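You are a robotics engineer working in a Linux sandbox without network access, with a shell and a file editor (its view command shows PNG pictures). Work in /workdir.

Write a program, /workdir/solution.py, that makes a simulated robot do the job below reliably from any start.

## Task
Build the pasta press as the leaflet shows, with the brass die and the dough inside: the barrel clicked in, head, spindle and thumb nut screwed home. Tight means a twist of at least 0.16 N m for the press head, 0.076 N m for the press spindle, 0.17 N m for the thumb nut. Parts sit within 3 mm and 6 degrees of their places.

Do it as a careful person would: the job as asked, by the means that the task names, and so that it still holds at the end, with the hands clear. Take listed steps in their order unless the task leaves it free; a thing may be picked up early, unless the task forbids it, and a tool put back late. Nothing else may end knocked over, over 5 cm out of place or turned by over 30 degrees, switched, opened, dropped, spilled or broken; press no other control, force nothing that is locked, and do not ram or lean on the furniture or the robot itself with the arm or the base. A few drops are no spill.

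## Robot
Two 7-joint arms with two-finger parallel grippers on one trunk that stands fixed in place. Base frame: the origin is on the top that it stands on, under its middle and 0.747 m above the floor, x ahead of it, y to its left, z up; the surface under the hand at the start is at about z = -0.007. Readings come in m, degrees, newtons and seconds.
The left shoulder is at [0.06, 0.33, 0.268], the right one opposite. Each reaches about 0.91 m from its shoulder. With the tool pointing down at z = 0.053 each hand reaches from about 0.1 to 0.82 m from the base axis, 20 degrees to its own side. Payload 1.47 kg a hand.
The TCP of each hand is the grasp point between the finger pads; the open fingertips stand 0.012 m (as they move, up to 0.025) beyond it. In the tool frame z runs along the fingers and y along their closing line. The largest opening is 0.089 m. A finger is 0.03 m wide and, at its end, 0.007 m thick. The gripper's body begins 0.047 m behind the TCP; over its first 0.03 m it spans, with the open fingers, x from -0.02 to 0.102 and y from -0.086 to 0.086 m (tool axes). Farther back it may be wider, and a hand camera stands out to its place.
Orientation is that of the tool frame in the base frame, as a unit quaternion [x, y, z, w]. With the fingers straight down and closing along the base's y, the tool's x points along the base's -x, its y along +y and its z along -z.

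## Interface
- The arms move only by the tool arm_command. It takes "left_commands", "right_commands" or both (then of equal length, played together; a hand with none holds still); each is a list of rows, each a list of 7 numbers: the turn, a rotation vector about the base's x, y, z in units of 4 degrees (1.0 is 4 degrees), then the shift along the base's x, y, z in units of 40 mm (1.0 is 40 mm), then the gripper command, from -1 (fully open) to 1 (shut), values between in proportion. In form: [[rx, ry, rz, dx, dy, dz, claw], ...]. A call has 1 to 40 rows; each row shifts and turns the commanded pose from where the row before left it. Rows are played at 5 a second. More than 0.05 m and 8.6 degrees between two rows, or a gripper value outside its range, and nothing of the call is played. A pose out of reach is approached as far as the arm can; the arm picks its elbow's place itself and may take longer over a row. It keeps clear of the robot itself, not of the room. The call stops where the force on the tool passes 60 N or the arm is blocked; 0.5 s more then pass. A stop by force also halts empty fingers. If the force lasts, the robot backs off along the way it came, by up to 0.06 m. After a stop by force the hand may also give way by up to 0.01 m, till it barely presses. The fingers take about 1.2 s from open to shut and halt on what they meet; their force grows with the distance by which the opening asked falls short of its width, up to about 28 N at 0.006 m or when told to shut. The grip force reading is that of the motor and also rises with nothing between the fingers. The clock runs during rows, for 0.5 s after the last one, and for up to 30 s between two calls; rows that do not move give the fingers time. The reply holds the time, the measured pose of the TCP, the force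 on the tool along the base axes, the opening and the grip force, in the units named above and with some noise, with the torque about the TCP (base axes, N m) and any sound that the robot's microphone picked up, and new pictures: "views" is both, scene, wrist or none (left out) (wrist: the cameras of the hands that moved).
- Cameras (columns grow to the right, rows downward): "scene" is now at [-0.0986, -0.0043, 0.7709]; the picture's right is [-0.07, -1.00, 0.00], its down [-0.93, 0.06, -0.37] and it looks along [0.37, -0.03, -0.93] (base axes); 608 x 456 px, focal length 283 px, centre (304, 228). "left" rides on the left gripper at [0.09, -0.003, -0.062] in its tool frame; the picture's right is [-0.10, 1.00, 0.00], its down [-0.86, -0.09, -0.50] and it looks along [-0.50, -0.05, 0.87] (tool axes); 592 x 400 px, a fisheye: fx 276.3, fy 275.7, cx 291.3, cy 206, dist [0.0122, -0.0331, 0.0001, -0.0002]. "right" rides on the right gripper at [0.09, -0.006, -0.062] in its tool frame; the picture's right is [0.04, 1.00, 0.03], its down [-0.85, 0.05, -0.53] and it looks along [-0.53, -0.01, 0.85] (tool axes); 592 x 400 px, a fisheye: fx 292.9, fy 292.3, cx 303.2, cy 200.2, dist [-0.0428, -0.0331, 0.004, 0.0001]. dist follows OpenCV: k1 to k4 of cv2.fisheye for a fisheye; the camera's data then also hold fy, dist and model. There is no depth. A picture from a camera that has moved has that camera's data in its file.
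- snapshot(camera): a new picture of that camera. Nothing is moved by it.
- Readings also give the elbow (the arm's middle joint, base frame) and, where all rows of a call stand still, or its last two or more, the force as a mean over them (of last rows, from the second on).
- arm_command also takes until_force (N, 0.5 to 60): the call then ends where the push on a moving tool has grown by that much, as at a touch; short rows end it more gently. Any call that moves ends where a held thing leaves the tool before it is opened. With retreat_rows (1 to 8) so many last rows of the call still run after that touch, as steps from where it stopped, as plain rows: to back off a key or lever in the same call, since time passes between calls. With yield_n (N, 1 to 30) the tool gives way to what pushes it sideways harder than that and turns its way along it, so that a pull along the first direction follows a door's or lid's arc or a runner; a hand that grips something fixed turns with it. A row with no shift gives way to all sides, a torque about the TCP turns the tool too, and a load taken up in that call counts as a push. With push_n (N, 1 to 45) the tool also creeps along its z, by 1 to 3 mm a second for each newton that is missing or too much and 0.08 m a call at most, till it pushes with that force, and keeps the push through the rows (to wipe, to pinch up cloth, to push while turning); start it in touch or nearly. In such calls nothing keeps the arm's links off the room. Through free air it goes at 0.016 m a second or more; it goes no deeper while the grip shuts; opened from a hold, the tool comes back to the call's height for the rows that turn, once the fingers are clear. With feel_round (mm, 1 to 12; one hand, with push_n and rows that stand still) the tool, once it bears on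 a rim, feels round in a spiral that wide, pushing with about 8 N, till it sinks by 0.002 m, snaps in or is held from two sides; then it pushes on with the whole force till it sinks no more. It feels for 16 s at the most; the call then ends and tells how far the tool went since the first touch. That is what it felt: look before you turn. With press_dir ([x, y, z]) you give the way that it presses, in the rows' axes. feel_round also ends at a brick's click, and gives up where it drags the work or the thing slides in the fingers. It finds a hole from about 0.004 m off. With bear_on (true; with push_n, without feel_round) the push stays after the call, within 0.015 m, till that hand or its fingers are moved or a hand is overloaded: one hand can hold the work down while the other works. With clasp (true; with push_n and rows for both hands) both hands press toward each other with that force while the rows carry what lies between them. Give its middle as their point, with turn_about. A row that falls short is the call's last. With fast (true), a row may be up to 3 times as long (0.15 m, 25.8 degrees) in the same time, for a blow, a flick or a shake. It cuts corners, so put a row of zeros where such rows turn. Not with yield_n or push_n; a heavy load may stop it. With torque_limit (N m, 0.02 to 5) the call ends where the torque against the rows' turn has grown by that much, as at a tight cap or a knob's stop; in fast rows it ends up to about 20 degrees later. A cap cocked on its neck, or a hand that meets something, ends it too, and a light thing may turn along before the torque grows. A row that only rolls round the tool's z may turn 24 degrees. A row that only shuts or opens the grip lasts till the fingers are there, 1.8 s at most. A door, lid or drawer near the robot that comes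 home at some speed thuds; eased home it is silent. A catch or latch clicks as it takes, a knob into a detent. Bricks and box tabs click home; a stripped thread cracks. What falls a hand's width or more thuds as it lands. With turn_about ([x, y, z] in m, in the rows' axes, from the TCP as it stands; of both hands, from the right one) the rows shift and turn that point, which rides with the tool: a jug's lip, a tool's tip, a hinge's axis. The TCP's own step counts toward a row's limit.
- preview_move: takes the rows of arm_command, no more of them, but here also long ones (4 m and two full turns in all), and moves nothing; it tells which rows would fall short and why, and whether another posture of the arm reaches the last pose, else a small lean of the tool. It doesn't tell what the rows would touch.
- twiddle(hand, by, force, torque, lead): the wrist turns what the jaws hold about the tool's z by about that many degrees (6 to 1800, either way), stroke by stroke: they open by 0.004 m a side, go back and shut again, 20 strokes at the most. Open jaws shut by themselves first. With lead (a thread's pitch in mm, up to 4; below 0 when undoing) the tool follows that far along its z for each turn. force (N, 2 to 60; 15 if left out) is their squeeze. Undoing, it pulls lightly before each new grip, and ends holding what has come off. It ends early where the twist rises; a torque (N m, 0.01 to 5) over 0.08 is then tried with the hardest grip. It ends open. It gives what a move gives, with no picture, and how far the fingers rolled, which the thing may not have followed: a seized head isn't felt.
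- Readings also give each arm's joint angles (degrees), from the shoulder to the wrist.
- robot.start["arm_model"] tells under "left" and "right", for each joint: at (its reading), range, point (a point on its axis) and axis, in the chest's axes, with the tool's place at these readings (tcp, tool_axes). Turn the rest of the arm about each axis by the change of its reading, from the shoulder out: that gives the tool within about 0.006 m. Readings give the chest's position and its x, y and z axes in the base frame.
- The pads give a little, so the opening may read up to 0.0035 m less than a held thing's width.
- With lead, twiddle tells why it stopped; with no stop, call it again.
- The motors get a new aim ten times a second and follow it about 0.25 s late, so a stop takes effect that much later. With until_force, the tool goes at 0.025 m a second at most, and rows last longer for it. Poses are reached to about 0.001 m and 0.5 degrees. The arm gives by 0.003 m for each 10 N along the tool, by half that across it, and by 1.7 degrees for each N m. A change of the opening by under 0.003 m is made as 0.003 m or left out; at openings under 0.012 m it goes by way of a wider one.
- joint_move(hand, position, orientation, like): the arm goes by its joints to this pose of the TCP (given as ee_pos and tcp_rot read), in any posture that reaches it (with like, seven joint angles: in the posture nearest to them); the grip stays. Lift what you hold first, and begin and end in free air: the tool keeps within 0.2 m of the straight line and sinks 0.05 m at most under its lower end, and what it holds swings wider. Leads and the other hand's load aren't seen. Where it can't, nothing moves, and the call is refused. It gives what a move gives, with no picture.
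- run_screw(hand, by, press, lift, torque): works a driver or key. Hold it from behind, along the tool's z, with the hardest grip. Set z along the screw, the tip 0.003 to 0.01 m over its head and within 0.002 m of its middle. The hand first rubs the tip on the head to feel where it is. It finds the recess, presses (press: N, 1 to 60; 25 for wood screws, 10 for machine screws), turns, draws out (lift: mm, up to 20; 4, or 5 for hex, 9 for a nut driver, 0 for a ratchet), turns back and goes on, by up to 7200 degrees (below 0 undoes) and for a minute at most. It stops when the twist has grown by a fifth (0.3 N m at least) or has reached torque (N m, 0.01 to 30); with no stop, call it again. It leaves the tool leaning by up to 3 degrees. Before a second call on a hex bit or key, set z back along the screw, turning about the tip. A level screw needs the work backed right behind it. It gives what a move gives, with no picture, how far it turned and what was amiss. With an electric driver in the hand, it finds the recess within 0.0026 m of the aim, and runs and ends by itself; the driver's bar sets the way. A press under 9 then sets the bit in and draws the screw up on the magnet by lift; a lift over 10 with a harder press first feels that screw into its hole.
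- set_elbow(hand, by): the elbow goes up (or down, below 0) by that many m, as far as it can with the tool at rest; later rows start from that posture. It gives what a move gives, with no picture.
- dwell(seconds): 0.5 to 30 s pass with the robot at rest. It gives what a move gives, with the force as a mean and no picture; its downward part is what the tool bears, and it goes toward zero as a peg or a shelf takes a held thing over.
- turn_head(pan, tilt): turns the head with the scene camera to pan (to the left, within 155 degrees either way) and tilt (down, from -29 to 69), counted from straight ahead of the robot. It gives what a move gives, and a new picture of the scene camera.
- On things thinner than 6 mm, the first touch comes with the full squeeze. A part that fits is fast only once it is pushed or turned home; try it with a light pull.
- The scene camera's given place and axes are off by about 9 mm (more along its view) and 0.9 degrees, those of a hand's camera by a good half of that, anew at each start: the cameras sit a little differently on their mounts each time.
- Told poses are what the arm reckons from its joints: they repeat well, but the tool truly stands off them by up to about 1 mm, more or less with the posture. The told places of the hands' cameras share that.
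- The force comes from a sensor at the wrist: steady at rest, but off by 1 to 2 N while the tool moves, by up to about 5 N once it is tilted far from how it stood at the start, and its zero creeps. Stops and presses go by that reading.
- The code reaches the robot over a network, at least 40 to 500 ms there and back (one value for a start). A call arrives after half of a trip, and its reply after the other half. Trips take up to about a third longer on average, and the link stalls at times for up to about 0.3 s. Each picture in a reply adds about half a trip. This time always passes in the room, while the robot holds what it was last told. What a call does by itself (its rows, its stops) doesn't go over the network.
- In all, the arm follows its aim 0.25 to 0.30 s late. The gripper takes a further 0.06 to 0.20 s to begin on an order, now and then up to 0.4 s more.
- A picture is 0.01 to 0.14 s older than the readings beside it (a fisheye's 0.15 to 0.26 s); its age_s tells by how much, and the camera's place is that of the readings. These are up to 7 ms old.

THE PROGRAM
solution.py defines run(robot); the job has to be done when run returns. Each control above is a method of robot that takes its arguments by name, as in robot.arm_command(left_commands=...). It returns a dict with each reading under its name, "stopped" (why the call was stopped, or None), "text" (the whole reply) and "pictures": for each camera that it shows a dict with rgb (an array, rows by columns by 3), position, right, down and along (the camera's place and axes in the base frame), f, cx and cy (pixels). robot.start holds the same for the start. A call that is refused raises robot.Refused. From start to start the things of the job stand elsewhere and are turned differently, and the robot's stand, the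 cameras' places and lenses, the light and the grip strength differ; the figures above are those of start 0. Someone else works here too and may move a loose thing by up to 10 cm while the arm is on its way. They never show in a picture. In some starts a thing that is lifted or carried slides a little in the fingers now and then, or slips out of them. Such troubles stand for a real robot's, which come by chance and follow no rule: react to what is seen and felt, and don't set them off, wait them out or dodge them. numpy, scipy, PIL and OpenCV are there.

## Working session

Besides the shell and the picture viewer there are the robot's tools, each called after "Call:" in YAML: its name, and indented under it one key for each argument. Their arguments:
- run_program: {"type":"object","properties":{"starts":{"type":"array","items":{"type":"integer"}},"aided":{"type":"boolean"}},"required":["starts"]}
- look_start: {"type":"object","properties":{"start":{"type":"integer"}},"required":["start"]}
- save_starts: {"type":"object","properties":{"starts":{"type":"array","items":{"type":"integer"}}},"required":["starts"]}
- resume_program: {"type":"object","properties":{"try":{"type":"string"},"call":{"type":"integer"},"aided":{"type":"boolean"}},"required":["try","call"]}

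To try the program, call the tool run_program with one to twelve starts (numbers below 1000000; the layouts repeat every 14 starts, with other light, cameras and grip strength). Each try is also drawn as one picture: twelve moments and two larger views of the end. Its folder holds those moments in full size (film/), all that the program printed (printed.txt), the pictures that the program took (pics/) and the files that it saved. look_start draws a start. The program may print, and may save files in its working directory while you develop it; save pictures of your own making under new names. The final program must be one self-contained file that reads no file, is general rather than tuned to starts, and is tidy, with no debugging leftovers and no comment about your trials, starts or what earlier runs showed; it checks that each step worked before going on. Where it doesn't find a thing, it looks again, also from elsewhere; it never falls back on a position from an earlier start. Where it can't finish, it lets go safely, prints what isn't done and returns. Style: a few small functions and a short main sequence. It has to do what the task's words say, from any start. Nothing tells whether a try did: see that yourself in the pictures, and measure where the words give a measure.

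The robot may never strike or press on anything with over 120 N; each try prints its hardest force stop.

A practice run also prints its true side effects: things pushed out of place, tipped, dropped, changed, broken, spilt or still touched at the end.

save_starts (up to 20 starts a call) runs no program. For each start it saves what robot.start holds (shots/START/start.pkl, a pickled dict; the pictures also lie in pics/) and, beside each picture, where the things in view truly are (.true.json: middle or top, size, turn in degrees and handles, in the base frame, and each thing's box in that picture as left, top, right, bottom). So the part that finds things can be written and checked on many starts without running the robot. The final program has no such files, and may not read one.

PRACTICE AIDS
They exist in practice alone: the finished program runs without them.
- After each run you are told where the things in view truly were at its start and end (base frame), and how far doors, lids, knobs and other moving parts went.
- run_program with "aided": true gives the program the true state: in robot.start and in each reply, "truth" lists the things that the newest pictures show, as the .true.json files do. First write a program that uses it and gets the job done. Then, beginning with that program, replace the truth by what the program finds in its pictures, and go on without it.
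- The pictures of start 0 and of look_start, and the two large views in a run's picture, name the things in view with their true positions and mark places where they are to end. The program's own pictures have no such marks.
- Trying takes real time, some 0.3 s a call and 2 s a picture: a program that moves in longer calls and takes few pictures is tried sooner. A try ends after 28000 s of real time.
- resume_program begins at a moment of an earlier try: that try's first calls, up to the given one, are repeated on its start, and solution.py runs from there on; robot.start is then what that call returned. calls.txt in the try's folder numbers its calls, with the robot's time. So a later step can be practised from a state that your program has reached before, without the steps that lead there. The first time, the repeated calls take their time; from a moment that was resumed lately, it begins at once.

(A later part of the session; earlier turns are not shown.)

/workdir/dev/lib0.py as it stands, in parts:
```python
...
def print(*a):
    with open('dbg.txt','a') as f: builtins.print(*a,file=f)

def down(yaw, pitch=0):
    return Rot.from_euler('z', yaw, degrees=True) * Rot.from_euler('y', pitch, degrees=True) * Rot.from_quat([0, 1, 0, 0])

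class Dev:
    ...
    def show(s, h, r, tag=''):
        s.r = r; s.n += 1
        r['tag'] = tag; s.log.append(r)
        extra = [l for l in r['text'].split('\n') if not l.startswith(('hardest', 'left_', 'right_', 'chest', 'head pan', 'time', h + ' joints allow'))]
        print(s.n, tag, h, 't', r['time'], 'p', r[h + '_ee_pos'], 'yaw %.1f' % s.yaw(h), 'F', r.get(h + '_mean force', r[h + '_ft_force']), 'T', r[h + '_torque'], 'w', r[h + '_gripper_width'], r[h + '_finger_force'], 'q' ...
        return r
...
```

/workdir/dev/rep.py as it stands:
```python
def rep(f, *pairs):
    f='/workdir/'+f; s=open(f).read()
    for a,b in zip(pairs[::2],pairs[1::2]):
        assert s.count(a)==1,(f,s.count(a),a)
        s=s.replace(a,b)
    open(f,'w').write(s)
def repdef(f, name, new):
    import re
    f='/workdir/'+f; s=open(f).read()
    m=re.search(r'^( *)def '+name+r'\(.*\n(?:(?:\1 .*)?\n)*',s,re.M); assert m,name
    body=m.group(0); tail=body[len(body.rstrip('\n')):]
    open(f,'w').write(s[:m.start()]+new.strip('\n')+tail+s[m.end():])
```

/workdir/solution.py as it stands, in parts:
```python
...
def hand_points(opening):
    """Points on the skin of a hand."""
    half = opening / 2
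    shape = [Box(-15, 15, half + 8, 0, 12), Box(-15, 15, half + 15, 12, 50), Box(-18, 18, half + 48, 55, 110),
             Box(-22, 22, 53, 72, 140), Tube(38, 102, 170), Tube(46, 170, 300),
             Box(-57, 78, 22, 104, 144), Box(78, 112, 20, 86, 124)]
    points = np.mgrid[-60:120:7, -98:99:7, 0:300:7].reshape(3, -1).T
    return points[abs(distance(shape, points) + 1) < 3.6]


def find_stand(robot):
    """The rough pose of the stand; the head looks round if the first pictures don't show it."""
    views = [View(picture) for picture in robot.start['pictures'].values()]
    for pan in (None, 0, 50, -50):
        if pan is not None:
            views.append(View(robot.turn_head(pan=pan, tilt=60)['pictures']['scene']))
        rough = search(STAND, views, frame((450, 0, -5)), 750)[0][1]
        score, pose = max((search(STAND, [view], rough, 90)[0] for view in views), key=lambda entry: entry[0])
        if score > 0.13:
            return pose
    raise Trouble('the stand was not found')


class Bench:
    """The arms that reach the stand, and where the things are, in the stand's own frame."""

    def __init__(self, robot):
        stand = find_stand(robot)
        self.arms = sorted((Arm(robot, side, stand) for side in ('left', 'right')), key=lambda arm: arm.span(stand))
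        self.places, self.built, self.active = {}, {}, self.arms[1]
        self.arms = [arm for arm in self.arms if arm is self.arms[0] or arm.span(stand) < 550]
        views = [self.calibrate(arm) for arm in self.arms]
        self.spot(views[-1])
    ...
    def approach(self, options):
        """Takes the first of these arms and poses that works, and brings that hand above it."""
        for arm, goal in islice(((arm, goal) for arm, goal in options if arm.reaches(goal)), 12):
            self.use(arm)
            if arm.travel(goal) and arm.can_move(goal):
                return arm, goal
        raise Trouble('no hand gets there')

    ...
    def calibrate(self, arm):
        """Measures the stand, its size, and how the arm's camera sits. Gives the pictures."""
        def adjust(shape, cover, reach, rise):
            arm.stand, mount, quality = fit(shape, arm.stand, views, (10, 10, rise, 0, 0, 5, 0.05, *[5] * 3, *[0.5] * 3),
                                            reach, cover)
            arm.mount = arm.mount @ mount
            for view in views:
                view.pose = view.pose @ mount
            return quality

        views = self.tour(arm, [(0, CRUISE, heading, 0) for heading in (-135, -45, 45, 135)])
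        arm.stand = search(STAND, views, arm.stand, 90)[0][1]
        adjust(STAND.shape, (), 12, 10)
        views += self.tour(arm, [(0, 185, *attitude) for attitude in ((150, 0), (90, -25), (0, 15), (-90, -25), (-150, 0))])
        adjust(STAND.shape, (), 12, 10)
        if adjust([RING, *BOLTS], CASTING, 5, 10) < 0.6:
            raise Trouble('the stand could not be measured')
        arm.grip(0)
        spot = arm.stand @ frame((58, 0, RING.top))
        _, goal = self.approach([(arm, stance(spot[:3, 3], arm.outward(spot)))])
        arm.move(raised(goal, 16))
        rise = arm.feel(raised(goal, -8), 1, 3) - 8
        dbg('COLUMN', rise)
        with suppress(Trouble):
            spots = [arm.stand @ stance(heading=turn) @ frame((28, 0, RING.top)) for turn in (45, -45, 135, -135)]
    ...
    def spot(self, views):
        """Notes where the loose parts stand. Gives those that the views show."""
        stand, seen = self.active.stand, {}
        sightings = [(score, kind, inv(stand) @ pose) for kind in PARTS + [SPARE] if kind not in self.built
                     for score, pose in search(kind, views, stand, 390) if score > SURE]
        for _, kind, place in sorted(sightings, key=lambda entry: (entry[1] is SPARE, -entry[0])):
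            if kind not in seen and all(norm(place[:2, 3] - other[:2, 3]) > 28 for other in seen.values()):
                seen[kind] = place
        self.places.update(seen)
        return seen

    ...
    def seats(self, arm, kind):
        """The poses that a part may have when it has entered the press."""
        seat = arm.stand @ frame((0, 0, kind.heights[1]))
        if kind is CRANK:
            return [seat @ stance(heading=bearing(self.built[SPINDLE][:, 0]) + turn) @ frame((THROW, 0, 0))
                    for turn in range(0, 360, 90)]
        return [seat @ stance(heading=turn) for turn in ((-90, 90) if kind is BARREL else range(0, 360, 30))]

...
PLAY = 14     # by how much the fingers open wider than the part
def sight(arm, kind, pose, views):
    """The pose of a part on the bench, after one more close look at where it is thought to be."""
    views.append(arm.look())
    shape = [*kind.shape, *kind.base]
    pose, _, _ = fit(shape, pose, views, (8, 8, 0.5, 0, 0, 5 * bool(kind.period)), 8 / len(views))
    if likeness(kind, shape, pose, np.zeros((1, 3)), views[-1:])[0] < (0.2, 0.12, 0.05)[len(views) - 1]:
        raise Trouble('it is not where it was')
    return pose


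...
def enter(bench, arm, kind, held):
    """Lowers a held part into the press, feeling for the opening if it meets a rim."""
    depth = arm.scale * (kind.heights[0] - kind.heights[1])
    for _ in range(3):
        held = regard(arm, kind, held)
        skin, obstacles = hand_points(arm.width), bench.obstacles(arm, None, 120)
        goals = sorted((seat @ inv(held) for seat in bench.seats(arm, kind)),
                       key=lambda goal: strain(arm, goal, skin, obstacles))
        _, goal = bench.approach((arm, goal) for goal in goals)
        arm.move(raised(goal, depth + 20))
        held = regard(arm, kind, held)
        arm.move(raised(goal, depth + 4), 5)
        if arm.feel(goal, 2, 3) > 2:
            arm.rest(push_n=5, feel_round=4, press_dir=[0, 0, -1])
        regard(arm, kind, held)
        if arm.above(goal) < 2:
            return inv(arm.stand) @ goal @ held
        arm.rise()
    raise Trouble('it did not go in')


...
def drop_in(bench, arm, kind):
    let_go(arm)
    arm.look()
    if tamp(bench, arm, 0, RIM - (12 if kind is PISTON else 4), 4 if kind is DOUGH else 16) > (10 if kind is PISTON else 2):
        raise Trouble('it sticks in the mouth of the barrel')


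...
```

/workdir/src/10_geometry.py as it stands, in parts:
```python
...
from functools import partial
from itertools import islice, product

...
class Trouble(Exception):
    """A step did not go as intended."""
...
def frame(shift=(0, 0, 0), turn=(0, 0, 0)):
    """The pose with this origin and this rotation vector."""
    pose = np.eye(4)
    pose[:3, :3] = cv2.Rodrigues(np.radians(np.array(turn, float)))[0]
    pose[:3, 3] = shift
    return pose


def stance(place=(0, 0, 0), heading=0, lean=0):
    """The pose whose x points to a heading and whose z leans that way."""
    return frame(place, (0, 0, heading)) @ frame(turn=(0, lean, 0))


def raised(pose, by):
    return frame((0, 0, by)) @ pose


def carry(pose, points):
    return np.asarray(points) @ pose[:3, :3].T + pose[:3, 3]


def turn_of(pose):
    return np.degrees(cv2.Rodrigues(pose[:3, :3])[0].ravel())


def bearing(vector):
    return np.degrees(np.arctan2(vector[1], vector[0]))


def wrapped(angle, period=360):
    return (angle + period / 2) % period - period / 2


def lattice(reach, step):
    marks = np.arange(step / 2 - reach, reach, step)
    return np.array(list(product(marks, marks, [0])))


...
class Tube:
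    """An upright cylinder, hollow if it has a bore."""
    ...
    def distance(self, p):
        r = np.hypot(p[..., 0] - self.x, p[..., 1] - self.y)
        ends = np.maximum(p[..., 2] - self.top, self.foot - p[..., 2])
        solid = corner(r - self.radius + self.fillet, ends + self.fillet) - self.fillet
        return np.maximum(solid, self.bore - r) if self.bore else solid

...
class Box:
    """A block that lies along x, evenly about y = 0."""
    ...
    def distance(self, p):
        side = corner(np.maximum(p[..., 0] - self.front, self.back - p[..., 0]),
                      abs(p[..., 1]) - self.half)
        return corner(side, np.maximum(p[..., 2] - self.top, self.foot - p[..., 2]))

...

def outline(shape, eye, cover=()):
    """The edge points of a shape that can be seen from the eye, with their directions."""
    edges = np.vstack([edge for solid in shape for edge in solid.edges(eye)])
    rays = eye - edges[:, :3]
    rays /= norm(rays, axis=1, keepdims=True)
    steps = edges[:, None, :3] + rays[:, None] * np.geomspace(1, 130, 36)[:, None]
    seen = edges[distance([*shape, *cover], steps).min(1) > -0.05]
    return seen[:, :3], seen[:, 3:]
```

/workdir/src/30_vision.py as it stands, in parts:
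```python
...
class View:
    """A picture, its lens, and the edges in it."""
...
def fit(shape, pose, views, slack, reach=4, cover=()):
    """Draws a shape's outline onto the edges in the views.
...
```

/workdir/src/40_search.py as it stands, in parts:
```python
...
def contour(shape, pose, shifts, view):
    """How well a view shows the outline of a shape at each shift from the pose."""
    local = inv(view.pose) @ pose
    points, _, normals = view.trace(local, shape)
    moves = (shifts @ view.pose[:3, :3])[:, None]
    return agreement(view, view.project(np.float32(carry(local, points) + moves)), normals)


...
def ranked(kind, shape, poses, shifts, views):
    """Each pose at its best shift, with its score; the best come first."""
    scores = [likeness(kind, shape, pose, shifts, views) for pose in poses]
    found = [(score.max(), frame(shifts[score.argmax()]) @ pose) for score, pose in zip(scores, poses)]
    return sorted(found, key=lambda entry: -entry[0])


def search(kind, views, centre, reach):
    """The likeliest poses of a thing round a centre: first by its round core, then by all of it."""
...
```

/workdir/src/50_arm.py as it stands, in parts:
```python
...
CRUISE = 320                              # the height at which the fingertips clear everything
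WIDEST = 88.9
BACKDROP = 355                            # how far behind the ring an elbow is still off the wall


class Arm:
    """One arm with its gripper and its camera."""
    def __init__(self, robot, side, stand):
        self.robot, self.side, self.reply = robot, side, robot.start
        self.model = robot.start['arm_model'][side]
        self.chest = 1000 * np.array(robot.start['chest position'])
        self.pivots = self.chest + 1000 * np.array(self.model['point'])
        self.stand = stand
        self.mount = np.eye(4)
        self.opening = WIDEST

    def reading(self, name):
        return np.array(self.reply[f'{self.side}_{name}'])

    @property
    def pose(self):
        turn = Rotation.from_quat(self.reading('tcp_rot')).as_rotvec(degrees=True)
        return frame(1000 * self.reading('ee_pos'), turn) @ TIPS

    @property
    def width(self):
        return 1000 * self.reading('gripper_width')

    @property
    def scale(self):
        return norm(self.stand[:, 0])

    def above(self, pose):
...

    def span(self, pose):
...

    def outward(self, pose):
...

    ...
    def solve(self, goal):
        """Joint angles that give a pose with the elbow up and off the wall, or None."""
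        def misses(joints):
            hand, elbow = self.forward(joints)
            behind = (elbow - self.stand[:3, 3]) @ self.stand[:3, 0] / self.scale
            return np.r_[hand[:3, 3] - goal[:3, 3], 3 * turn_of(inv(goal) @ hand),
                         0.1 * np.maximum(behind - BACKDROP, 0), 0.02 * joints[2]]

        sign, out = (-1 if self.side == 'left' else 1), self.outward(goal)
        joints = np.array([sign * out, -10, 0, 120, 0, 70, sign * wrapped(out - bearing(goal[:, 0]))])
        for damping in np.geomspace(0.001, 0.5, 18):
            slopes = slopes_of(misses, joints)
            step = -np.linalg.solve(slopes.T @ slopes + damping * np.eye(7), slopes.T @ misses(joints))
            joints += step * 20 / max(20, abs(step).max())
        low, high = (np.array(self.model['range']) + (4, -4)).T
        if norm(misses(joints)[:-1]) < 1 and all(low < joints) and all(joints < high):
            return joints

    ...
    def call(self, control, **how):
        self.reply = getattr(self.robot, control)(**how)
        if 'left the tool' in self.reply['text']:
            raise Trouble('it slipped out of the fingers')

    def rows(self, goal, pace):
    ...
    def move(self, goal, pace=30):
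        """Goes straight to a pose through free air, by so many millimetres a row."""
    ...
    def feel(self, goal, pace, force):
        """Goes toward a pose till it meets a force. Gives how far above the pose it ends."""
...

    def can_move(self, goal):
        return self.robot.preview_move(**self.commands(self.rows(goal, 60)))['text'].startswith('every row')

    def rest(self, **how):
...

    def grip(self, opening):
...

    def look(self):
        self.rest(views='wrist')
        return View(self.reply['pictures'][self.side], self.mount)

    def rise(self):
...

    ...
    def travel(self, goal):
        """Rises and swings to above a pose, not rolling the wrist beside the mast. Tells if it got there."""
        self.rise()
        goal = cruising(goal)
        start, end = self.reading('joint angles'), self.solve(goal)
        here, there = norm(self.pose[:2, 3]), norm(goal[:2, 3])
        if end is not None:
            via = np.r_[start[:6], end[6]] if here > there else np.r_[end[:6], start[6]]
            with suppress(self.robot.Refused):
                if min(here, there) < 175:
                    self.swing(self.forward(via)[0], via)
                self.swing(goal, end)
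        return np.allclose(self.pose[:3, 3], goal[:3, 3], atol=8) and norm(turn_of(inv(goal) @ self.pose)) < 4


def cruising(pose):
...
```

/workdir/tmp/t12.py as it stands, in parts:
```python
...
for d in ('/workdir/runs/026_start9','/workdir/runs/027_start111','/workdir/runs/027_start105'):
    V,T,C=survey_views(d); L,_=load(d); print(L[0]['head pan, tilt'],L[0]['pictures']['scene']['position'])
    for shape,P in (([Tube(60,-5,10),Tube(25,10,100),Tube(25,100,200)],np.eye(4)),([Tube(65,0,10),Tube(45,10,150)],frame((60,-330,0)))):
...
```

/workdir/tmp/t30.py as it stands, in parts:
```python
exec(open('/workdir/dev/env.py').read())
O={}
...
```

```bash
cd /workdir && grep -E "screw" runs/030_start127/dbg.txt | cut -c1-200; grep -h -E "twiddle|fingers rolled" runs/0[12]*/dbg.txt runs/0[12]*/printed.txt 2>/dev/null | cut -c1-200 | head -20; grep -h "rolled" runs/030_*/dbg.txt | cut -c1-150 | head -30
```

```text
229 screw/grip/rest l t490 (501.1 349.8 145.3 h13.0 t-0.0) F 0.62 -0.06 -0.2 w64.0 0.0 q 1 -1 -4 128 0 52 10 
230 install/screw/move l t491 (501.3 349.8 146.2 h13.0 t-0.0) F 0.48 -0.19 0.14 w64.0 0.2 q 1 -1 -4 128 0 52 10 
231 screw/look/rest l t492 (501.2 349.8 146.1 h13.0 t-0.0) F 0.51 -0.17 0.11 w64.0 0.1 q 1 -1 -4 128 0 52 10 L53
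232 install/screw l t562 (500.6 349.5 140.9 h12.7 t-0.8) F 0.24 0.07 -0.15 w64.8 0.1 q 0 -1 -2 129 0 51 9  fingers rolled: 888.0 strokes: 8 stopped: the twist at the wrist rose to the torque asked for
233 screw/look/rest l t564 (500.6 349.5 140.9 h12.7 t-0.8) F 0.13 0.07 -0.21 w64.8 0.1 q 0 -1 -2 129 0 51 9 L54
234 install/screw/move l t566 (500.5 349.5 186.4 h12.7 t-0.8) F 0.16 -0.43 0.05 w64.8 0.0 q 0 -4 -2 125 0 58 10 
235 screw/look/rest l t567 (500.5 349.5 186.2 h12.7 t-0.8) F 0.27 -0.4 -0.08 w64.8 0.1 q 0 -4 -2 125 0 58 10 L55
23 tw right t 226.3 p [0.1912, -0.0416, 0.1921] yaw 61.5 F [0.3, -0.08, -0.42] T [0.03, 0.0, 0.01] w 0.0708 0.1 q 2 -50 54 146 40 73 148 ['fingers rolled: 180.0', 'strokes: 2']
24 tw right t 243.5 p [0.1907, -0.042, 0.1921] yaw 61.8 F [0.2, -0.02, -0.73] T [0.05, 0.04, 0.01] w 0.0708 0.1 q 4 -49 52 147 39 72 149 ['fingers rolled: 180.0', 'strokes: 2']
25 tw right t 261.1 p [0.1911, -0.0411, 0.192] yaw 61.8 F [-0.08, -0.16, -0.71] T [0.03, -0.03, 0.01] w 0.0708 0.1 q 5 -48 52 146 38 71 150 ['fingers rolled: 180.0', 'strokes: 2']
1 tw right t 319.8 p [0.1908, -0.0413, 0.1876] yaw 101.4 F [0.04, 0.02, -0.18] T [0.02, 0.0, 0.02] w 0.0703 0.0 q 14 -41 46 148 31 65 117 ['fingers rolled: 717.0', 'strokes: 6', 'stopped: the twist at
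['stopped', 'text', 'time', 'left_ee_pos', 'left_tcp_rot', 'left_ft_force', 'left_mean force', 'left_torque', 'left_gripper_width', 'left_finger_force', 'left_joint angles', 'left_elbow', 'right_ee_po
16 tw right t 388.6 p [0.1915, -0.0437, 0.2538] yaw -148.4 F [-0.21, 0.04, -0.16] T [0.02, -0.03, 0.02] w 0.0 23.1 q 39 -33 21 141 12 71 21 ['heard: thud, thud, thud, thud', 'fingers rolled: 210.0', '
17 tw right t 391.2 p [0.1915, -0.0437, 0.2538] yaw -148.4 F [-0.24, 0.05, -0.13] T [0.01, -0.03, 0.03] w 0.0 22.1 q 39 -33 21 141 12 71 21 ['fingers rolled: 0.0', 'strokes: 0', 'stopped: the jaws are
10 tw right t 395.1 p [0.1912, -0.0415, 0.2639] yaw 61.8 F [0.04, 0.12, -1.36] T [0.02, -0.03, 0.03] w 0.0392 0.0 q 3 -50 45 137 33 84 150 ['fingers rolled: 360.0', 'strokes: 3']
11 tw right t 424.0 p [0.1916, -0.0405, 0.2591] yaw 61.7 F [0.2, -0.15, -0.85] T [0.03, 0.04, 0.02] w 0.0403 0.1 q 2 -50 46 138 34 83 150 ['fingers rolled: 360.0', 'strokes: 3']
12 tw right t 492.8 p [0.191, -0.0421, 0.2457] yaw -138.4 F [0.06, -0.13, -0.02] T [0.02, 0.0, 0.02] w 0.0403 0.0 q 39 -32 21 141 12 70 11 ['fingers rolled: 783.0', 'strokes: 7', 'stopped: the twist a
40 tw right t 614.1 p [0.1911, -0.0417, 0.283] yaw 62.3 F [0.17, -0.5, -0.06] T [0.08, 0.01, 0.02] w 0.0403 0.1 q 2 -50 44 134 32 86 150 ['fingers rolled: 360.0', 'strokes: 3']
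41 tw right t 677.6 p [0.1911, -0.0416, 0.2801] yaw 31.8 F [0.22, -0.64, -0.12] T [0.1, 0.02, 0.01] w 0.0403 0.0 q -7 -59 48 134 39 92 172 ['fingers rolled: 930.0', 'strokes: 6']
42 tw right t 707.5 p [0.1913, -0.0413, 0.2792] yaw 31.7 F [0.27, -0.51, -0.13] T [0.1, 0.02, 0.01] w 0.0403 0.1 q -7 -58 48 134 39 92 173 ['fingers rolled: 360.0', 'strokes: 3']
43 tw right t 736.8 p [0.1906, -0.0417, 0.2776] yaw 31.8 F [0.28, -0.61, -0.19] T [0.11, 0.02, 0.01] w 0.0403 0.1 q -6 -58 48 134 39 92 173 ['fingers rolled: 360.0', 'strokes: 3']
44 tw right t 779.1 p [0.1914, -0.0411, 0.2767] yaw 32.0 F [0.24, -0.62, -0.1] T [0.09, 0.01, 0.01] w 0.04 0.0 q -6 -57 48 134 38 91 173 ['fingers rolled: 360.0', 'strokes: 5']
18 tw right t 713.8 p [0.1908, -0.0417, 0.2808] yaw 31.3 F [0.24, -0.67, -0.15] T [0.11, 0.03, 0.02] w 0.0409 0.2 q -5 -57 47 134 38 91 175 ['fingers rolled: 1110.0', 'strokes: 7']
19 tw right t 776.7 p [0.191, -0.0414, 0.278] yaw 30.9 F [0.32, -0.51, -0.33] T [0.08, 0.04, 0.01] w 0.0403 0.1 q -5 -57 47 134 38 91 175 ['fingers rolled: 900.0', 'strokes: 6']
20 tw right t 802.3 p [0.1909, -0.0416, 0.2772] yaw 141.2 F [0.29, -0.48, -0.25] T [0.08, 0.02, 0.0] w 0.0395 0.0 q 20 -40 34 136 21 78 82 ['fingers rolled: 109.0', 'strokes: 3', 'stopped: the twist a
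324 install/screw r t789 (198.9 -25.5 159.3 h-145.6 t-0.8) F -0.47 -0.53 -0.14 w70.1 0.1 q -2 -47 58 143 41 72 175  fingers rolled: 1100.0 strokes: 7
325 install/screw r t814 (198.6 -25.3 158.1 h-77.5 t-0.4) F -0.29 0.16 -0.1 w69.6 0.1 q 11 -35 49 145 29 63 117  fingers rolled: 139.0 strokes: 3 stop
358 install/screw r t940 (198.8 -25.0 219.6 h-144.6 t0.2) F -0.04 -0.03 -0.66 w41.3 0.0 q -1 -49 51 137 37 81 175  fingers rolled: 1100.0 strokes: 7
359 install/screw r t976 (198.8 -25.5 215.9 h-11.0 t-0.6) F -0.26 0.25 -0.05 w40.8 0.1 q 27 -33 32 140 17 68 60  fingers rolled: 272.0 strokes: 4 stop
292 install/screw r t689 (202.9 -28.6 136.4 h-144.3 t-0.5) F 0.4 -0.13 -0.24 w73.2 0.1 q 0 -43 59 147 41 65 175  fingers rolled: 1100.0 strokes: 7
293 install/screw r t716 (202.4 -28.6 136.2 h-43.4 t1.0) F 0.4 -0.23 -0.19 w73.2 0.0 q 20 -29 42 149 24 55 87  fingers rolled: 135.0 strokes: 3 stoppe
326 install/screw r t838 (202.4 -28.9 189.9 h-145.8 t0.6) F 0.54 0.0 -0.76 w35.2 0.1 q -1 -49 53 141 39 76 175  fingers rolled: 1110.0 strokes: 7
327 install/screw r t883 (202.7 -28.8 184.2 h40.7 t-0.5) F 0.63 -0.11 -0.14 w35.5 0.1 q 38 -28 24 145 12 61 12  fingers rolled: 394.0 strokes: 5 stopp
405 install/screw r t1086 (202.7 -28.6 222.8 h-144.1 t0.5) F 0.59 0.05 -0.33 w35.5 0.0 q -1 -49 50 137 36 81 174  fingers rolled: 1090.0 strokes: 7
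406 install/screw r t1168 (202.3 -27.7 219.4 h-81.9 t0.4) F 0.67 0.13 -0.26 w35.5 0.1 q 11 -39 43 138 27 74 121  fingers rolled: 905.0 strokes: 8
407 install/screw r t1196 (202.5 -28.3 219.3 h-56.9 t0.6) F 0.51 0.09 -0.25 w35.5 0.2 q 17 -37 39 139 24 72 99  fingers rolled: 206.0 strokes: 3 stopp
284 install/screw r t712 (205.8 -23.2 162.4 h-63.0 t-0.1) F 0.25 0.19 0.14 w71.2 0.0 q 17 -31 44 145 24 61 107  fingers rolled: 1052.0 strokes: 8 stop
317 install/screw r t838 (206.1 -22.9 223.0 h-140.1 t0.4) F 0.67 0.16 -0.75 w40.8 0.1 q 0 -47 50 136 35 79 171  fingers rolled: 1100.0 strokes: 7
318 install/screw r t874 (205.8 -23.5 219.4 h27.0 t-0.6) F 0.35 -0.05 0.13 w40.3 0.0 q 35 -29 25 139 13 67 25  fingers rolled: 245.0 strokes: 4 stoppe
293 install/screw l t722 (207.4 -3.9 152.8 h132.4 t0.4) F -0.54 0.44 -0.04 w66.0 0.1 q 63 -16 2 143 0 53 -162  fingers rolled: 1070.0 strokes: 7
294 install/screw l t746 (207.2 -4.1 152.3 h-152.5 t-0.5) F -0.19 0.12 -0.11 w66.4 0.0 q 52 -17 12 143 5 53 -90  fingers rolled: 98.0 strokes: 3 stopp
328 install/screw r t873 (207.1 -3.5 209.8 h-137.3 t-0.3) F -0.24 -0.5 -0.77 w38.1 0.0 q 0 -42 54 135 34 75 172  fingers rolled: 1090.0 strokes: 7
329 install/screw r t909 (207.4 -3.8 206.1 h27.9 t0.6) F -0.39 -0.35 -0.32 w37.6 0.0 q 33 -24 28 137 13 65 26  fingers rolled: 245.0 strokes: 4 stoppe
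232 install/screw l t562 (500.6 349.5 140.9 h12.7 t-0.8) F 0.24 0.07 -0.15 w64.8 0.1 q 0 -1 -2 129 0 51 9  fingers rolled: 888.0 strokes: 8 stopped: t
```

```bash
cd /workdir && mkdir -p tmp/v1 && cp src/* tmp/v1/ && cat > src/20_models.py <<'E'
# ---------------------------------------------------------------- the press

@dataclass(eq=False)
class Kind:
    """A thing at its nominal size, as it stands upright on the bench."""
    name: str
    shape: list
    base: tuple = ()          # what it stands in
    red: tuple = (-1, 1)      # the range of red against green on its top
    yellow: tuple = (-1, 1)   # the range of green against blue there
    mottle: tuple = (0, 9)    # the range of the unevenness of the brightness there
    period: int = 0           # the turn after which it looks the same; 0 if it is round
    width: float = 0          # between the fingers
    holds: tuple = ()         # x and z of the places for the fingertips, the best first
    heights: tuple = ()       # its height in the press at first touch, when entered, and at home


RING = Tube(33.7, 100.1, 124.8, 22.85)
COLUMN = Tube(13, 10, 120, 0, 58)
BOLTS = [Tube(4.9, 14.9, 15.1, 0, 20 + x, y) for x, y in product((-51.85, 51.85), repeat=2)]
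CASTING = [Box(-44, 84, 64, 0, 10), COLUMN, Box(30, 50, 9, 102, 120)]
SQUARE = Box(-4.5, 4.5, 4.5, 79, 90)
SOCKET = Box(-80.2, -69.8, 5.2, 10.2, 10.3)
RIM = 167     # the height of the barrel's mouth
THROW = 75    # from the crank's hub to its knob

STAND = Kind('stand', [RING, *BOLTS, *CASTING], red=(0.3, 1), period=360)
BARREL = Kind('barrel', [Tube(21.3, 0, 85, 18.5), Box(21, 30.5, 4.5, 35, 46), Box(-30.5, -21, 4.5, 35, 46)],
              period=180, width=43, holds=[(0, 59)], heights=(125, 83, 82))
DIE = Kind('brass die', [Tube(17.6, 0, 16, fillet=1)], yellow=(0.22, 1),
           width=36, holds=[(0, 8.5)], heights=(RIM, 162, 86))
SPARE = Kind('steel die', DIE.shape, yellow=(-1, 0.06), mottle=(0.05, 9))
DOUGH = Kind('dough', [Tube(17, 0, 33.7, fillet=4)], yellow=(0.13, 0.35), mottle=(0, 0.04),
             width=34, holds=[(0, 16)], heights=(RIM, 157, 102))
PISTON = Kind('piston', [Tube(18, 0, 19.7, fillet=1)], yellow=(-1, 0.06), mottle=(0, 0.02),
              width=36, holds=[(0, 11)], heights=(RIM, 161, 138))
HEAD = Kind('head', [Tube(26.5, 0, 21, 7.4), Tube(13, 21, 28, 7.4)],
            width=52, holds=[(0, 3), (0, 13)], heights=(RIM, 160, 153))
SPINDLE = Kind('spindle', [Tube(13, 64, 79, fillet=1), Tube(6.7, 6, 64), SQUARE, Tube(2.3, 90, 104)],
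               base=[Box(-30, 30, 30, 0, 32)], period=90, width=26, holds=[(0, 56)], heights=(183, 174, 151))
CRANK = Kind('crank', [Tube(12, 4, 44, fillet=5), Box(-86, -64, 11, 0, 10.2), Box(-64, 5, 8.4, 0, 5), SOCKET],
             period=360, width=21, holds=[(-THROW, 3), (-63, 3), (-45, 2), (0, 22)], heights=(255, 231, 231.5))
NUT = Kind('thumb nut', [Tube(12.6, 0, 15, 3)], width=25, holds=[(0, 4)], heights=(255, 249, 243))
PARTS = [BARREL, DIE, DOUGH, PISTON, HEAD, SPINDLE, CRANK, NUT]


def top_of(kind):
    return max(solid.top for solid in kind.shape)


E
python3 - <<'E'
import sys; sys.path.insert(0,'/workdir/dev')
from rep import *
rep('src/10_geometry.py',
"from itertools import islice, product","from heapq import heappop, heappush\nfrom itertools import combinations, product",
'''def outline(shape, eye, cover=()):
    """The edge points of a shape that can be seen from the eye, with their directions."""
    edges = np.vstack([edge for solid in shape for edge in solid.edges(eye)])
''','''def edges_of(shape, eye=(0, 0, 1000)):
    return np.vstack([edge for solid in shape for edge in solid.edges(eye)])


def points_of(shape, pose):
    return carry(pose, edges_of(shape)[:, :3])


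def outline(shape, eye, cover=()):
    """The edge points of a shape that can be seen from the eye, with their directions."""
    edges = edges_of(shape, eye)
''',
'''def wrapped(''','''def lean_of(pose):
    """By how much a pose's z leans toward x."""
    return bearing(pose[2::-2, 2])


def alike(pose, other, shift, turn):
    between = inv(pose) @ other
    return norm(between[:3, 3]) < shift and norm(turn_of(between)) < turn


def wrapped(''')
f='src/50_arm.py'
rep(f,"BACKDROP = 355 ","BACKDROP = 335 ",
"WIDEST = 88.9\n","WIDEST = 88.9\nPLAY = 14                                 # by how much the fingers open wider than a part\n",
"        self.opening = WIDEST\n\n","        self.opening = WIDEST\n        self.held = None    # the pose of a part in the hand\n\n",
"+ (4, -4)).T","+ (2, -2)).T",
"""            raise Trouble('it slipped out of the fingers')
""","""            self.held = None
            raise Trouble('it slipped out of the fingers')
""",
"        return np.allclose(self.pose[:3, 3], goal[:3, 3], atol=8) and norm(turn_of(inv(goal) @ self.pose)) < 4",
"        return alike(self.pose, goal, 10, 4)")
repdef(f,'reaches','''
    def effort(self, goal):
        """How far the elbow has to swivel on the way down to a pose; infinite if that is out of reach."""
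        swivel = 0
        for pose in np.linspace(goal, cruising(goal), 3):
            joints = self.solve(pose)
            if joints is None:
                return np.inf
            swivel = max(swivel, abs(joints[2]))
        return swivel
''')
rep(f,'''    def can_move(self, goal):''','''    def lower(self, goal):
        """Steps to right above a pose, and goes down to it with care."""
        self.move(raised(goal, min(self.above(goal), max(50, 130 - goal[2, 3]))))
        if self.feel(goal, 5, 4) > 3:
            raise Trouble('the hand met something on its way down')

    def can_move(self, goal):''',
'''    def look(self):''','''    def take(self, kind):
        """Shuts the fingers on a part, softly on the dough."""
        width = kind.width * self.scale
        self.grip(width - 7.2 if kind is DOUGH else 0)
        if self.empty or abs(self.width - width) > 7:
            raise Trouble('the fingers did not take it')

    def let_go(self):
        self.held = None
        self.grip(self.width + PLAY)
        self.move(raised(self.pose, 45), 15)

    def look(self):''',
'''    @property
    def scale(self):''','''    @property
    def empty(self):
        return self.width < 8 or self.reading('finger_force') < 1.5

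    @property
    def scale(self):''')
E
cat > src/60_bench.py <<'E'
# ---------------------------------------------------------------- the bench

MAST = [Tube(58, -10, 40), Box(-80, 55, 28, 40, 108), Box(-110, 18, 20, 108, 800)]
ARM_FOOT = [Tube(63, -10, 10), Tube(48, 10, 330)]
LEAFLET = [Box(0, 200, 900, 0, 300)]
OVERHANGS = [(112, 0, 86), (-57, 0, 104)]   # the corners of a leaning hand that come nearest to the bench
SURE = 0.3                                  # the likeness from which a thing counts as seen


def hand_points(opening):
    """Points on the skin of a hand."""
    half = opening / 2
    shape = [Box(-15, 15, half + 8, 0, 12), Box(-15, 15, half + 15, 12, 50), Box(-18, 18, half + 48, 55, 110),
             Box(-22, 22, 53, 72, 140), Tube(38, 102, 170), Tube(46, 170, 300),
             Box(-57, 78, 22, 104, 144), Box(78, 112, 20, 86, 124)]
    points = np.mgrid[-60:120:7, -98:99:7, 0:300:7].reshape(3, -1).T
    return points[abs(distance(shape, points) + 1) < 3.6]


def find_stand(robot):
    """The rough pose of the stand; the head looks round if the first pictures don't show it."""
    views = [View(picture) for picture in robot.start['pictures'].values()]
    for pan in (None, 0, 50, -50):
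        if pan is not None:
            views.append(View(robot.turn_head(pan=pan, tilt=60)['pictures']['scene']))
        rough = search(STAND, views, frame((450, 0, -5)), 750)[0][1]
        score, pose = max((search(STAND, [view], rough, 90)[0] for view in views), key=lambda entry: entry[0])
        if score > 0.13:
            return pose
    raise Trouble('the stand was not found')


def grips(kind, part, floor):
    """Poses of the hand that take a part as it stands or lies, each with how much it is disliked."""
    facing = bearing(part[:, 0 if abs(part[2, 2]) > 0.5 else 2])
    for (rank, (x, z)), turn, lean in product(enumerate(kind.holds), range(0, 360, 10), range(-56, 33, 8)):
        goal = stance(carry(part, (x, 0, z)), facing + turn, lean)
        held = inv(goal) @ part
        if abs(held[1, 2]) < 0.1 and (abs(held[1, 0]) < 0.1 and abs(held[1, 1]) > 0.5 or not x):
            slant = lean_of(held)
            goal = goal @ frame((np.clip(slant / 4, -11, 11), 0, np.clip(12 - abs(slant) / 4, -12, 0)))
            yield 2 * rank + abs(lean) / 4, raised(goal, max(0, floor + 2 + 15 * abs(goal[2, 0]) - goal[2, 3]))


def fit_to_enter(kind, held):
    """Whether a part that is held so can go into the press: from above, and the crank near its hub."""
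    return abs(lean_of(held)) < 48 and (kind is not CRANK or inv(held)[0, 3] < -30)


class Bench:
    """The arms that reach the stand, and where the things are, in the stand's own frame."""

    def __init__(self, robot):
        stand = find_stand(robot)
        near, far = sorted((Arm(robot, side, stand) for side in ('left', 'right')), key=lambda arm: arm.span(stand))
        self.arms, self.arm = [near, far] if far.span(stand) < 550 else [near], far
        self.places, self.bases, self.built, self.barred = {}, {}, {}, []
        for arm in self.arms:
            self.survey = self.calibrate(arm)
        self.spot(self.survey)
        self.clearings = [(a + b) / 2 for a, b in combinations(self.places.values(), 2)] + [*self.places.values()]

    def use(self, arm):
        if arm is not self.arm:
            self.arm.travel(stance(self.arm.pivots[0] + (280, 0, 0)))
            self.arm = arm

    def strain(self, arm, goal, skin, kind):
        """How awkward it is for a hand to be at a pose for a part; infinite if it would touch something else."""
        spot = inv(arm.stand) @ goal
        things = {STAND: np.eye(4)} | self.places | (self.built if norm(spot[:2, 3]) > 45 else {})
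        shapes = [(arm.stand @ place, other.shape) for other, place in things.items() if other is not kind]
        shapes += [(arm.stand @ place, other.base) for other, place in self.bases.items()]
        shapes += [(frame((*each.pivots[0][:2], 0)), ARM_FOOT) for each in self.arms]
        shapes += [(stance(heading=arm.reply['head pan, tilt'][0]), MAST),
                   (arm.stand @ stance((max(spot[0, 3] + 50, 120), 0, 0), lean=30), LEAFLET)]
        gap = min(distance(shape, carry(inv(pose) @ goal, skin)).min() for pose, shape in shapes)
        if gap < 2 or carry(spot, OVERHANGS)[:, 2].min() < 4:
            return np.inf
        return 60 / gap + (wrapped(bearing(goal[:, 0]) - arm.outward(goal)) / 110) ** 2 + arm.span(goal) / 50

    def easiest(self, options, skin, kind):
        """The arms and poses of those options (dislike, arm, pose) that are clear and in reach, the easiest first."""
        queue = sorted((dislike + self.strain(arm, goal, skin, kind), False, i)
                       for i, (dislike, arm, goal) in enumerate(options))
        while queue and queue[0][0] < np.inf:
            cost, reckoned, i = heappop(queue)
            _, arm, goal = options[i]
            if reckoned:
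                yield arm, goal
            else:
                heappush(queue, (cost + arm.effort(goal) / 10, True, i))

    def approach(self, options, failed=()):
        """Takes the first of these arms and poses that works, and brings that hand above it."""
        failed = list(failed)
        for arm, goal in options:
            if not any(arm is other and alike(goal, pose, 20, 15) for other, pose in failed):
                self.use(arm)
                if arm.travel(goal) and arm.can_move(goal):
                    return arm, goal
                failed.append((arm, goal))
            if len(failed) > 40:
                break
        raise Trouble('no hand gets there')

    def hover(self, x, z, turns=(0, -40, 40, -80, 80)):
        """Brings the hand upright above a point of the stand, with its camera turned so far from outward."""
        spot = self.arm.stand @ frame((x, 0, z))
        return self.approach((self.arm, stance(spot[:3, 3], self.arm.outward(spot) + turn)) for turn in turns)

    def probe(self, x, z, reach, force=3):
        """Feels down to below a point with the shut fingers. Gives how far above the point they stop."""
        arm, goal = self.hover(x, z)
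        arm.grip(0)
        arm.move(raised(goal, 40))
        arm.feel(raised(goal, 8), 5, 3)
        return arm.feel(raised(goal, -reach), 1, force) - reach

    def tour(self, arm, stops):
        """Pictures from those of these stops that the arm reaches: x, y, z, heading and lean."""
        views = []
        for x, y, z, heading, lean in stops:
            spot = arm.stand @ frame((x, y, 0))
            goal = stance((*spot[:2, 3], z), arm.outward(spot) + heading, lean)
            with suppress(Trouble):
                self.approach([(arm, goal)] if arm.effort(goal) < np.inf else [])
                arm.move(goal)
                views.append(arm.look())
        return views

    def calibrate(self, arm):
        """Measures the stand, its size, and how the arm's camera sits. Gives the pictures."""
        def adjust(shape, cover, reach, rise):
            slack = (10, 10, rise, 0, 0, 5, 0.05, 5, 5, 5, 0.5, 0.5, 0.5)
            arm.stand, mount, quality = fit(shape, arm.stand, views, slack, reach, cover)
            arm.mount = arm.mount @ mount
            for view in views:
                view.pose = view.pose @ mount
            return quality

        views = self.tour(arm, [(0, 0, CRUISE, heading, 0) for heading in (-135, -45, 45, 135)])
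        arm.stand = search(STAND, views, arm.stand, 90)[0][1]
        adjust(STAND.shape, (), 12, 10)
        attitudes = ((150, 0), (90, -25), (0, 15), (-90, -25), (-150, 0))
        views += self.tour(arm, [(0, 0, 185, *attitude) for attitude in attitudes])
        adjust(STAND.shape, (), 12, 10)
        if adjust([RING, *BOLTS], CASTING, 5, 10) < 0.6:
            raise Trouble('the stand could not be measured')
        arm.stand = raised(arm.stand, self.probe(COLUMN.x, RING.top, 8))
        arm.rise()
        adjust([RING, *BOLTS], CASTING, 5, 0)
        return views

    def spot(self, views):
        """Notes where the loose parts stand. Gives those that the views show."""
        stand, seen = self.arm.stand, {}
        sightings = [(score, kind, inv(stand) @ pose) for kind in PARTS + [SPARE] if kind not in self.built
                     for score, pose in search(kind, views, stand, 390) if score > SURE]
        for _, kind, place in sorted(sightings, key=lambda entry: (entry[1] is SPARE, -entry[0])):
            if kind not in seen and all(norm(place[:2, 3] - other[:2, 3]) > 28 for other in seen.values()):
                seen[kind] = place
        self.places.update(seen)
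        self.bases.update({kind: place for kind, place in seen.items() if kind.base})
        return seen

    def seek(self, kind):
        """Looks for a part anew, from more and more places. Tells whether it is on the bench."""
        views = []
        self.arm.grip(WIDEST)
        for y in (0, 190, -190):
            views += self.tour(self.arm, [(0, y, CRUISE, heading, 0) for heading in range(-150, 151, 60)])
            if kind in self.spot(views):
                return True
        return False

    def seats(self, arm, kind):
        """The poses that a part may have when it has entered the press."""
        seat = arm.stand @ frame((0, 0, kind.heights[1]))
        if kind is CRANK:
            return [seat @ stance(heading=bearing(self.built[SPINDLE][:, 0]) + turn) @ frame((THROW, 0, 0))
                    for turn in range(0, 360, 90)]
        return [seat @ stance(heading=turn) for turn in ((-90, 90) if kind is BARREL else range(0, 360, 30))]

    def entries(self, arm, kind, held):
        """The poses of the hand that put a held part in its seat, the easiest first."""
        options = [(0, arm, seat @ inv(held)) for seat in self.seats(arm, kind)]
        return self.easiest(options, hand_points(kind.width * arm.scale + PLAY), kind)

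    def grasps(self, kind, place, direct):
        """The arms and poses that take a part, either so that it can go right in or only to shift it."""
        options, skin = [], hand_points(kind.width * self.arm.scale + PLAY)
        for arm in self.arms:
            part = arm.stand @ place
            for dislike, goal in grips(kind, part, arm.stand[2, 3]):
                held = inv(goal) @ part
                if distance(kind.shape, carry(inv(held), skin)).min() > 0 and (fit_to_enter(kind, held) or not direct):
                    options.append((dislike + 100 * ((abs(lean_of(held)) + 42) // 90), arm, goal))
        for arm, goal in self.easiest(options, skin, kind):
            if not direct or any(self.entries(arm, kind, inv(goal) @ arm.stand @ place)):
                yield arm, goal

    def berths(self, arm, kind):
        """The poses of the hand that set a held part down, upright if it can, where it is easy to take again."""
        load, options = points_of(kind.shape, arm.held), []
        for clearing, heading, tilt in product(self.clearings, range(0, 360, 45), (0, 90, -90)):
            goal = stance(heading=heading, lean=tilt - lean_of(arm.held))
            points = carry(goal, load)
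            goal[:3, 3] = (arm.stand @ clearing)[:3, 3] - (*points[:, :2].mean(0), points[:, 2].min())
            if goal[2, 2] > 0.5:
                options.append((abs(tilt), arm, goal))
        skin = np.vstack([hand_points(arm.width + PLAY), load])
        for _, goal in self.easiest(options, skin, kind):
            if any(self.grasps(kind, inv(arm.stand) @ goal @ arm.held, True)):
                yield arm, goal


E
cat > src/70_steps.py <<'E'
# ---------------------------------------------------------------- handling a part

DOWN = [0, 0, -1]


def sight(arm, kind, pose, views):
    """The pose of a part on the bench, after one more close look at where it is thought to be."""
    views.append(arm.look())
    turns = bool(kind.period) or abs(pose[2, 2]) < 0.5
    pose, _, _ = fit(kind.shape, pose, views, (8, 8, 0.5, 0, 0, 5 * turns), 8 / len(views))
    if contour(kind.shape, pose, np.zeros((1, 3)), views[-1])[0] < (0.4, 0.4, 0.2)[len(views) - 1]:
        raise Trouble('it is not where it was')
    return pose


def fetch(bench, kind):
    """Picks a part up, looking at it again and again on the way down."""
    place = bench.places.pop(kind)
    arm, goal = bench.approach(chain(bench.grasps(kind, place, True), bench.grasps(kind, place, False)), bench.barred)
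    part, views = arm.stand @ place, []
    held = inv(goal) @ part
    arm.grip(kind.width * arm.scale + PLAY)
    arm.move(raised(goal, 130 - goal[2, 3]))
    for height in (points_of(kind.shape, part)[:, 2].max() + 10 + 15 * abs(goal[2, 0]), goal[2, 3]):
        part = sight(arm, kind, part, views)
        goal = part @ inv(held)
        bench.barred.append((arm, goal))
        arm.lower(raised(goal, height - goal[2, 3]))
        bench.barred.pop()
    held = inv(arm.pose) @ sight(arm, kind, part, views)
    arm.take(kind)
    if kind is CRANK and fit_to_enter(kind, held):
        held = stance(heading=-wrapped(bearing(held[:, 1]) - 90, 180)) @ held
    arm.held = frame((0, -held[1, 3], 0)) @ held
    arm.move(raised(arm.pose, 35), 8)
    arm.rise()


def regard(arm, kind):
    """Looks whether the part has slid or swung between the fingers, and notes how it is held now."""
    view = arm.look()
    if arm.empty:
        arm.held = None
        raise Trouble('it slipped out of the fingers')
    hand = arm.pose @ np.diag([1, arm.width / (kind.width * arm.scale) if kind is DOUGH else 1, 1, 1])
    shifts, found = lattice(10.5, 1)[:, [0, 2, 1]], []
    for pitch in range(-30, 31, 3):
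        held = stance((0, 0, 10), lean=pitch) @ raised(arm.held, -10)
        scores = contour(kind.shape, hand @ held, shifts @ hand[:3, :3].T, view)
        scores -= 0.004 * abs(pitch) + 0.012 * norm(shifts, axis=1)
        found.append((scores.max(), frame(shifts[scores.argmax()]) @ held))
    score, held = max(found, key=lambda entry: entry[0])
    if score > contour(kind.shape, hand @ arm.held, shifts @ hand[:3, :3].T / 10, view).max() + 0.05:
        arm.held = inv(hand) @ fit(kind.shape, hand @ held, [view], (1, 1, 1, 3, 3, 3 * bool(kind.period)), 1.5)[0]


def holds_fast(arm):
    """Tries a part with a light pull."""
    arm.feel(raised(arm.pose, 1.5), 1, 12)
    return arm.feel(raised(arm.pose, 8), 1, 5) < -3


def enter(bench, kind):
    """Lowers the held part into the press, feeling for the opening if it meets a rim, and lets go."""
    arm = bench.arm
    clear = arm.scale * (kind.heights[0] - kind.heights[1]) + 25
    if not fit_to_enter(kind, arm.held):
        raise Trouble('it has to be set down and taken anew')
    for twist in (0, 4, -4, 8, -8):
        regard(arm, kind)
        _, goal = bench.approach(bench.entries(arm, kind, arm.held))
        seat = arm.stand @ stance(heading=twist) @ inv(arm.stand) @ goal @ arm.held
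        regard(arm, kind)
        arm.move(raised(seat @ inv(arm.held), clear))
        regard(arm, kind)
        goal = seat @ inv(arm.held)
        arm.move(raised(goal, clear - 15), 5)
        for rub in (False, True):
            if rub:
                arm.rest(push_n=5, feel_round=4, press_dir=DOWN)
            gap = arm.feel(raised(arm.pose, -arm.above(goal)) if rub else goal, 2, 3)
            if gap < 3 and kind is not SPINDLE or gap < 12 and holds_fast(arm):
                return arm.let_go()
        arm.feel(raised(arm.pose, clear), 5, 15)
        if arm.reply['stopped']:
            return arm.let_go()
    raise Trouble('it did not go in')


def free_hand(bench, kind):
    """Sets down what the hand still holds, and opens it."""
    arm = bench.arm
    if arm.held is not None:
        _, goal = bench.approach(bench.berths(arm, kind))
        arm.move(raised(goal, 110))
        arm.feel(raised(goal, 6), 5, 3)
        arm.feel(raised(goal, -6), 1, 3)
        bench.places[kind] = inv(arm.stand) @ goal @ arm.held
    arm.let_go()


# ---------------------------------------------------------------- fastening a part

def click(bench, kind):
    """Presses the barrel down by its lugs till it clicks and holds."""
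    lugs, heading = carry(bench.arm.stand, (0, 0, 132)), bearing(bench.arm.stand[:, 0])
    arm, goal = bench.approach((bench.arm, stance(lugs, heading, lean)) for lean in (0, 16, -16))
    arm.lower(goal)
    arm.take(kind)
    for force in (15, 25, 35, 45, 55):
        if force <= 45:
            arm.rest(push_n=force, press_dir=DOWN)
        else:
            arm.move(goal, 2)
            arm.feel(raised(goal, -25), 1, force)
        if 'snap' in arm.reply['text']:
            return arm.let_go()
    arm.move(goal, 2)
    if not holds_fast(arm):
        raise Trouble('it did not click in')
    arm.let_go()


def drop_in(bench, kind):
    """Makes sure that the die or the dough has gone down the barrel."""
    if bench.probe(0, RIM, 4, 4 if kind is DOUGH else 16) > -2:
        raise Trouble('it sticks in the mouth of the barrel')


def push_in(bench, kind):
    """Pushes the piston down to just above the dough."""
    top = kind.heights[2] + top_of(kind)
    if not any(bench.probe(0, top, 0, 50) < 1.5 for _ in range(4)):
        raise Trouble('it sticks in the mouth of the barrel')


def screw(bench, kind, torque, lead):
    """Turns a part till it is tight, and feels that it has come down to its place."""
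    cramped = bench.arm.span(bench.arm.stand) < 250
    arm, goal = bench.hover(0, kind.heights[1] + kind.holds[0][1], (-60, -40, -20, 0) if cramped else (0, 30, -30))
    arm.grip(kind.width * arm.scale + PLAY)
    arm.lower(goal)
    arm.take(kind)
    arm.grip(arm.width + PLAY)
    for _ in range(12):
        arm.call('twiddle', hand=arm.side, by=1800, torque=torque, lead=min(4, lead * arm.scale))
        if 'stopped:' in arm.reply['text']:
            break
    if 'rose to the torque' not in arm.reply['text']:
        raise Trouble('it did not get tight')
    arm.let_go()
    if bench.probe(0, kind.heights[2] + top_of(kind), 4) > 2.5:
        raise Trouble('it is tight before it is home')


def behold(bench, kind, places):
    """Looks at the top of the press, and notes which of these places a part has there."""
    arm = bench.arm
    arm.grip(WIDEST)
    views = bench.tour(arm, [(0, 0, CRUISE, heading, 0) for heading in (-60, 0, 60)])
    score, pose = ranked(kind, kind.shape, [arm.stand @ place for place in places], lattice(2, 0.5), views)[0]
    if score < 0.2:
        raise Trouble('it is not seen in its place')
    bench.built[kind] = inv(arm.stand) @ pose


def screw_spindle(bench, kind):
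    screw(bench, kind, torque=0.14, lead=6)
    behold(bench, kind, [stance((0, 0, kind.heights[2]), turn) for turn in range(0, 90, 2)])


def lay_on(bench, kind):
    """Makes sure that the crank is on the square; it sags till the nut is tight."""
    hubs = [stance((0, 0, kind.heights[2]), bearing(bench.built[SPINDLE][:, 0]) + quarter + play, sag)
            for quarter, play, sag in product(range(0, 360, 90), range(-10, 11, 2), range(0, 11, 2))]
    behold(bench, kind, [hub @ frame((THROW, 0, 0)) for hub in hubs])


# ---------------------------------------------------------------- the job

STEPS = [(BARREL, click), (DIE, drop_in), (DOUGH, drop_in), (PISTON, push_in),
         (HEAD, partial(screw, torque=0.3, lead=2)), (SPINDLE, screw_spindle),
         (CRANK, lay_on), (NUT, partial(screw, torque=0.3, lead=1.1))]


def install(bench, kind, fasten):
    """Fits one part, and begins again if it is moved, slips or does not go in."""
    for attempt in range(6):
        try:
            if attempt:
                free_hand(bench, kind)
            if kind in bench.places or bench.seek(kind):
                fetch(bench, kind)
                enter(bench, kind)
            fasten(bench, kind)
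            bench.built.setdefault(kind, stance((0, 0, kind.heights[2]), 90))
            return
        except Trouble as trouble:
            print(f'{kind.name}: {trouble}')
    free_hand(bench, kind)
    raise Trouble(f'the {kind.name} and the parts after it are not fitted')


def run(robot):
    bench = Bench(robot)
    for kind, fasten in STEPS:
        install(bench, kind, fasten)
    bench.arm.move(raised(bench.arm.pose, 120))
E
sed -i 's/from itertools import combinations, product/from itertools import chain, combinations, product/' src/10_geometry.py; grep -n "def unpack" -A4 src/30_vision.py
```

```text
80:    def unpack(numbers):
81-        x = np.zeros(13)
82-        x[free] = numbers * slack[free]
83-        return pose @ frame(x[:3], x[3:6]) @ sized(1 + x[6]), frame(x[7:10], x[10:])
84-
```

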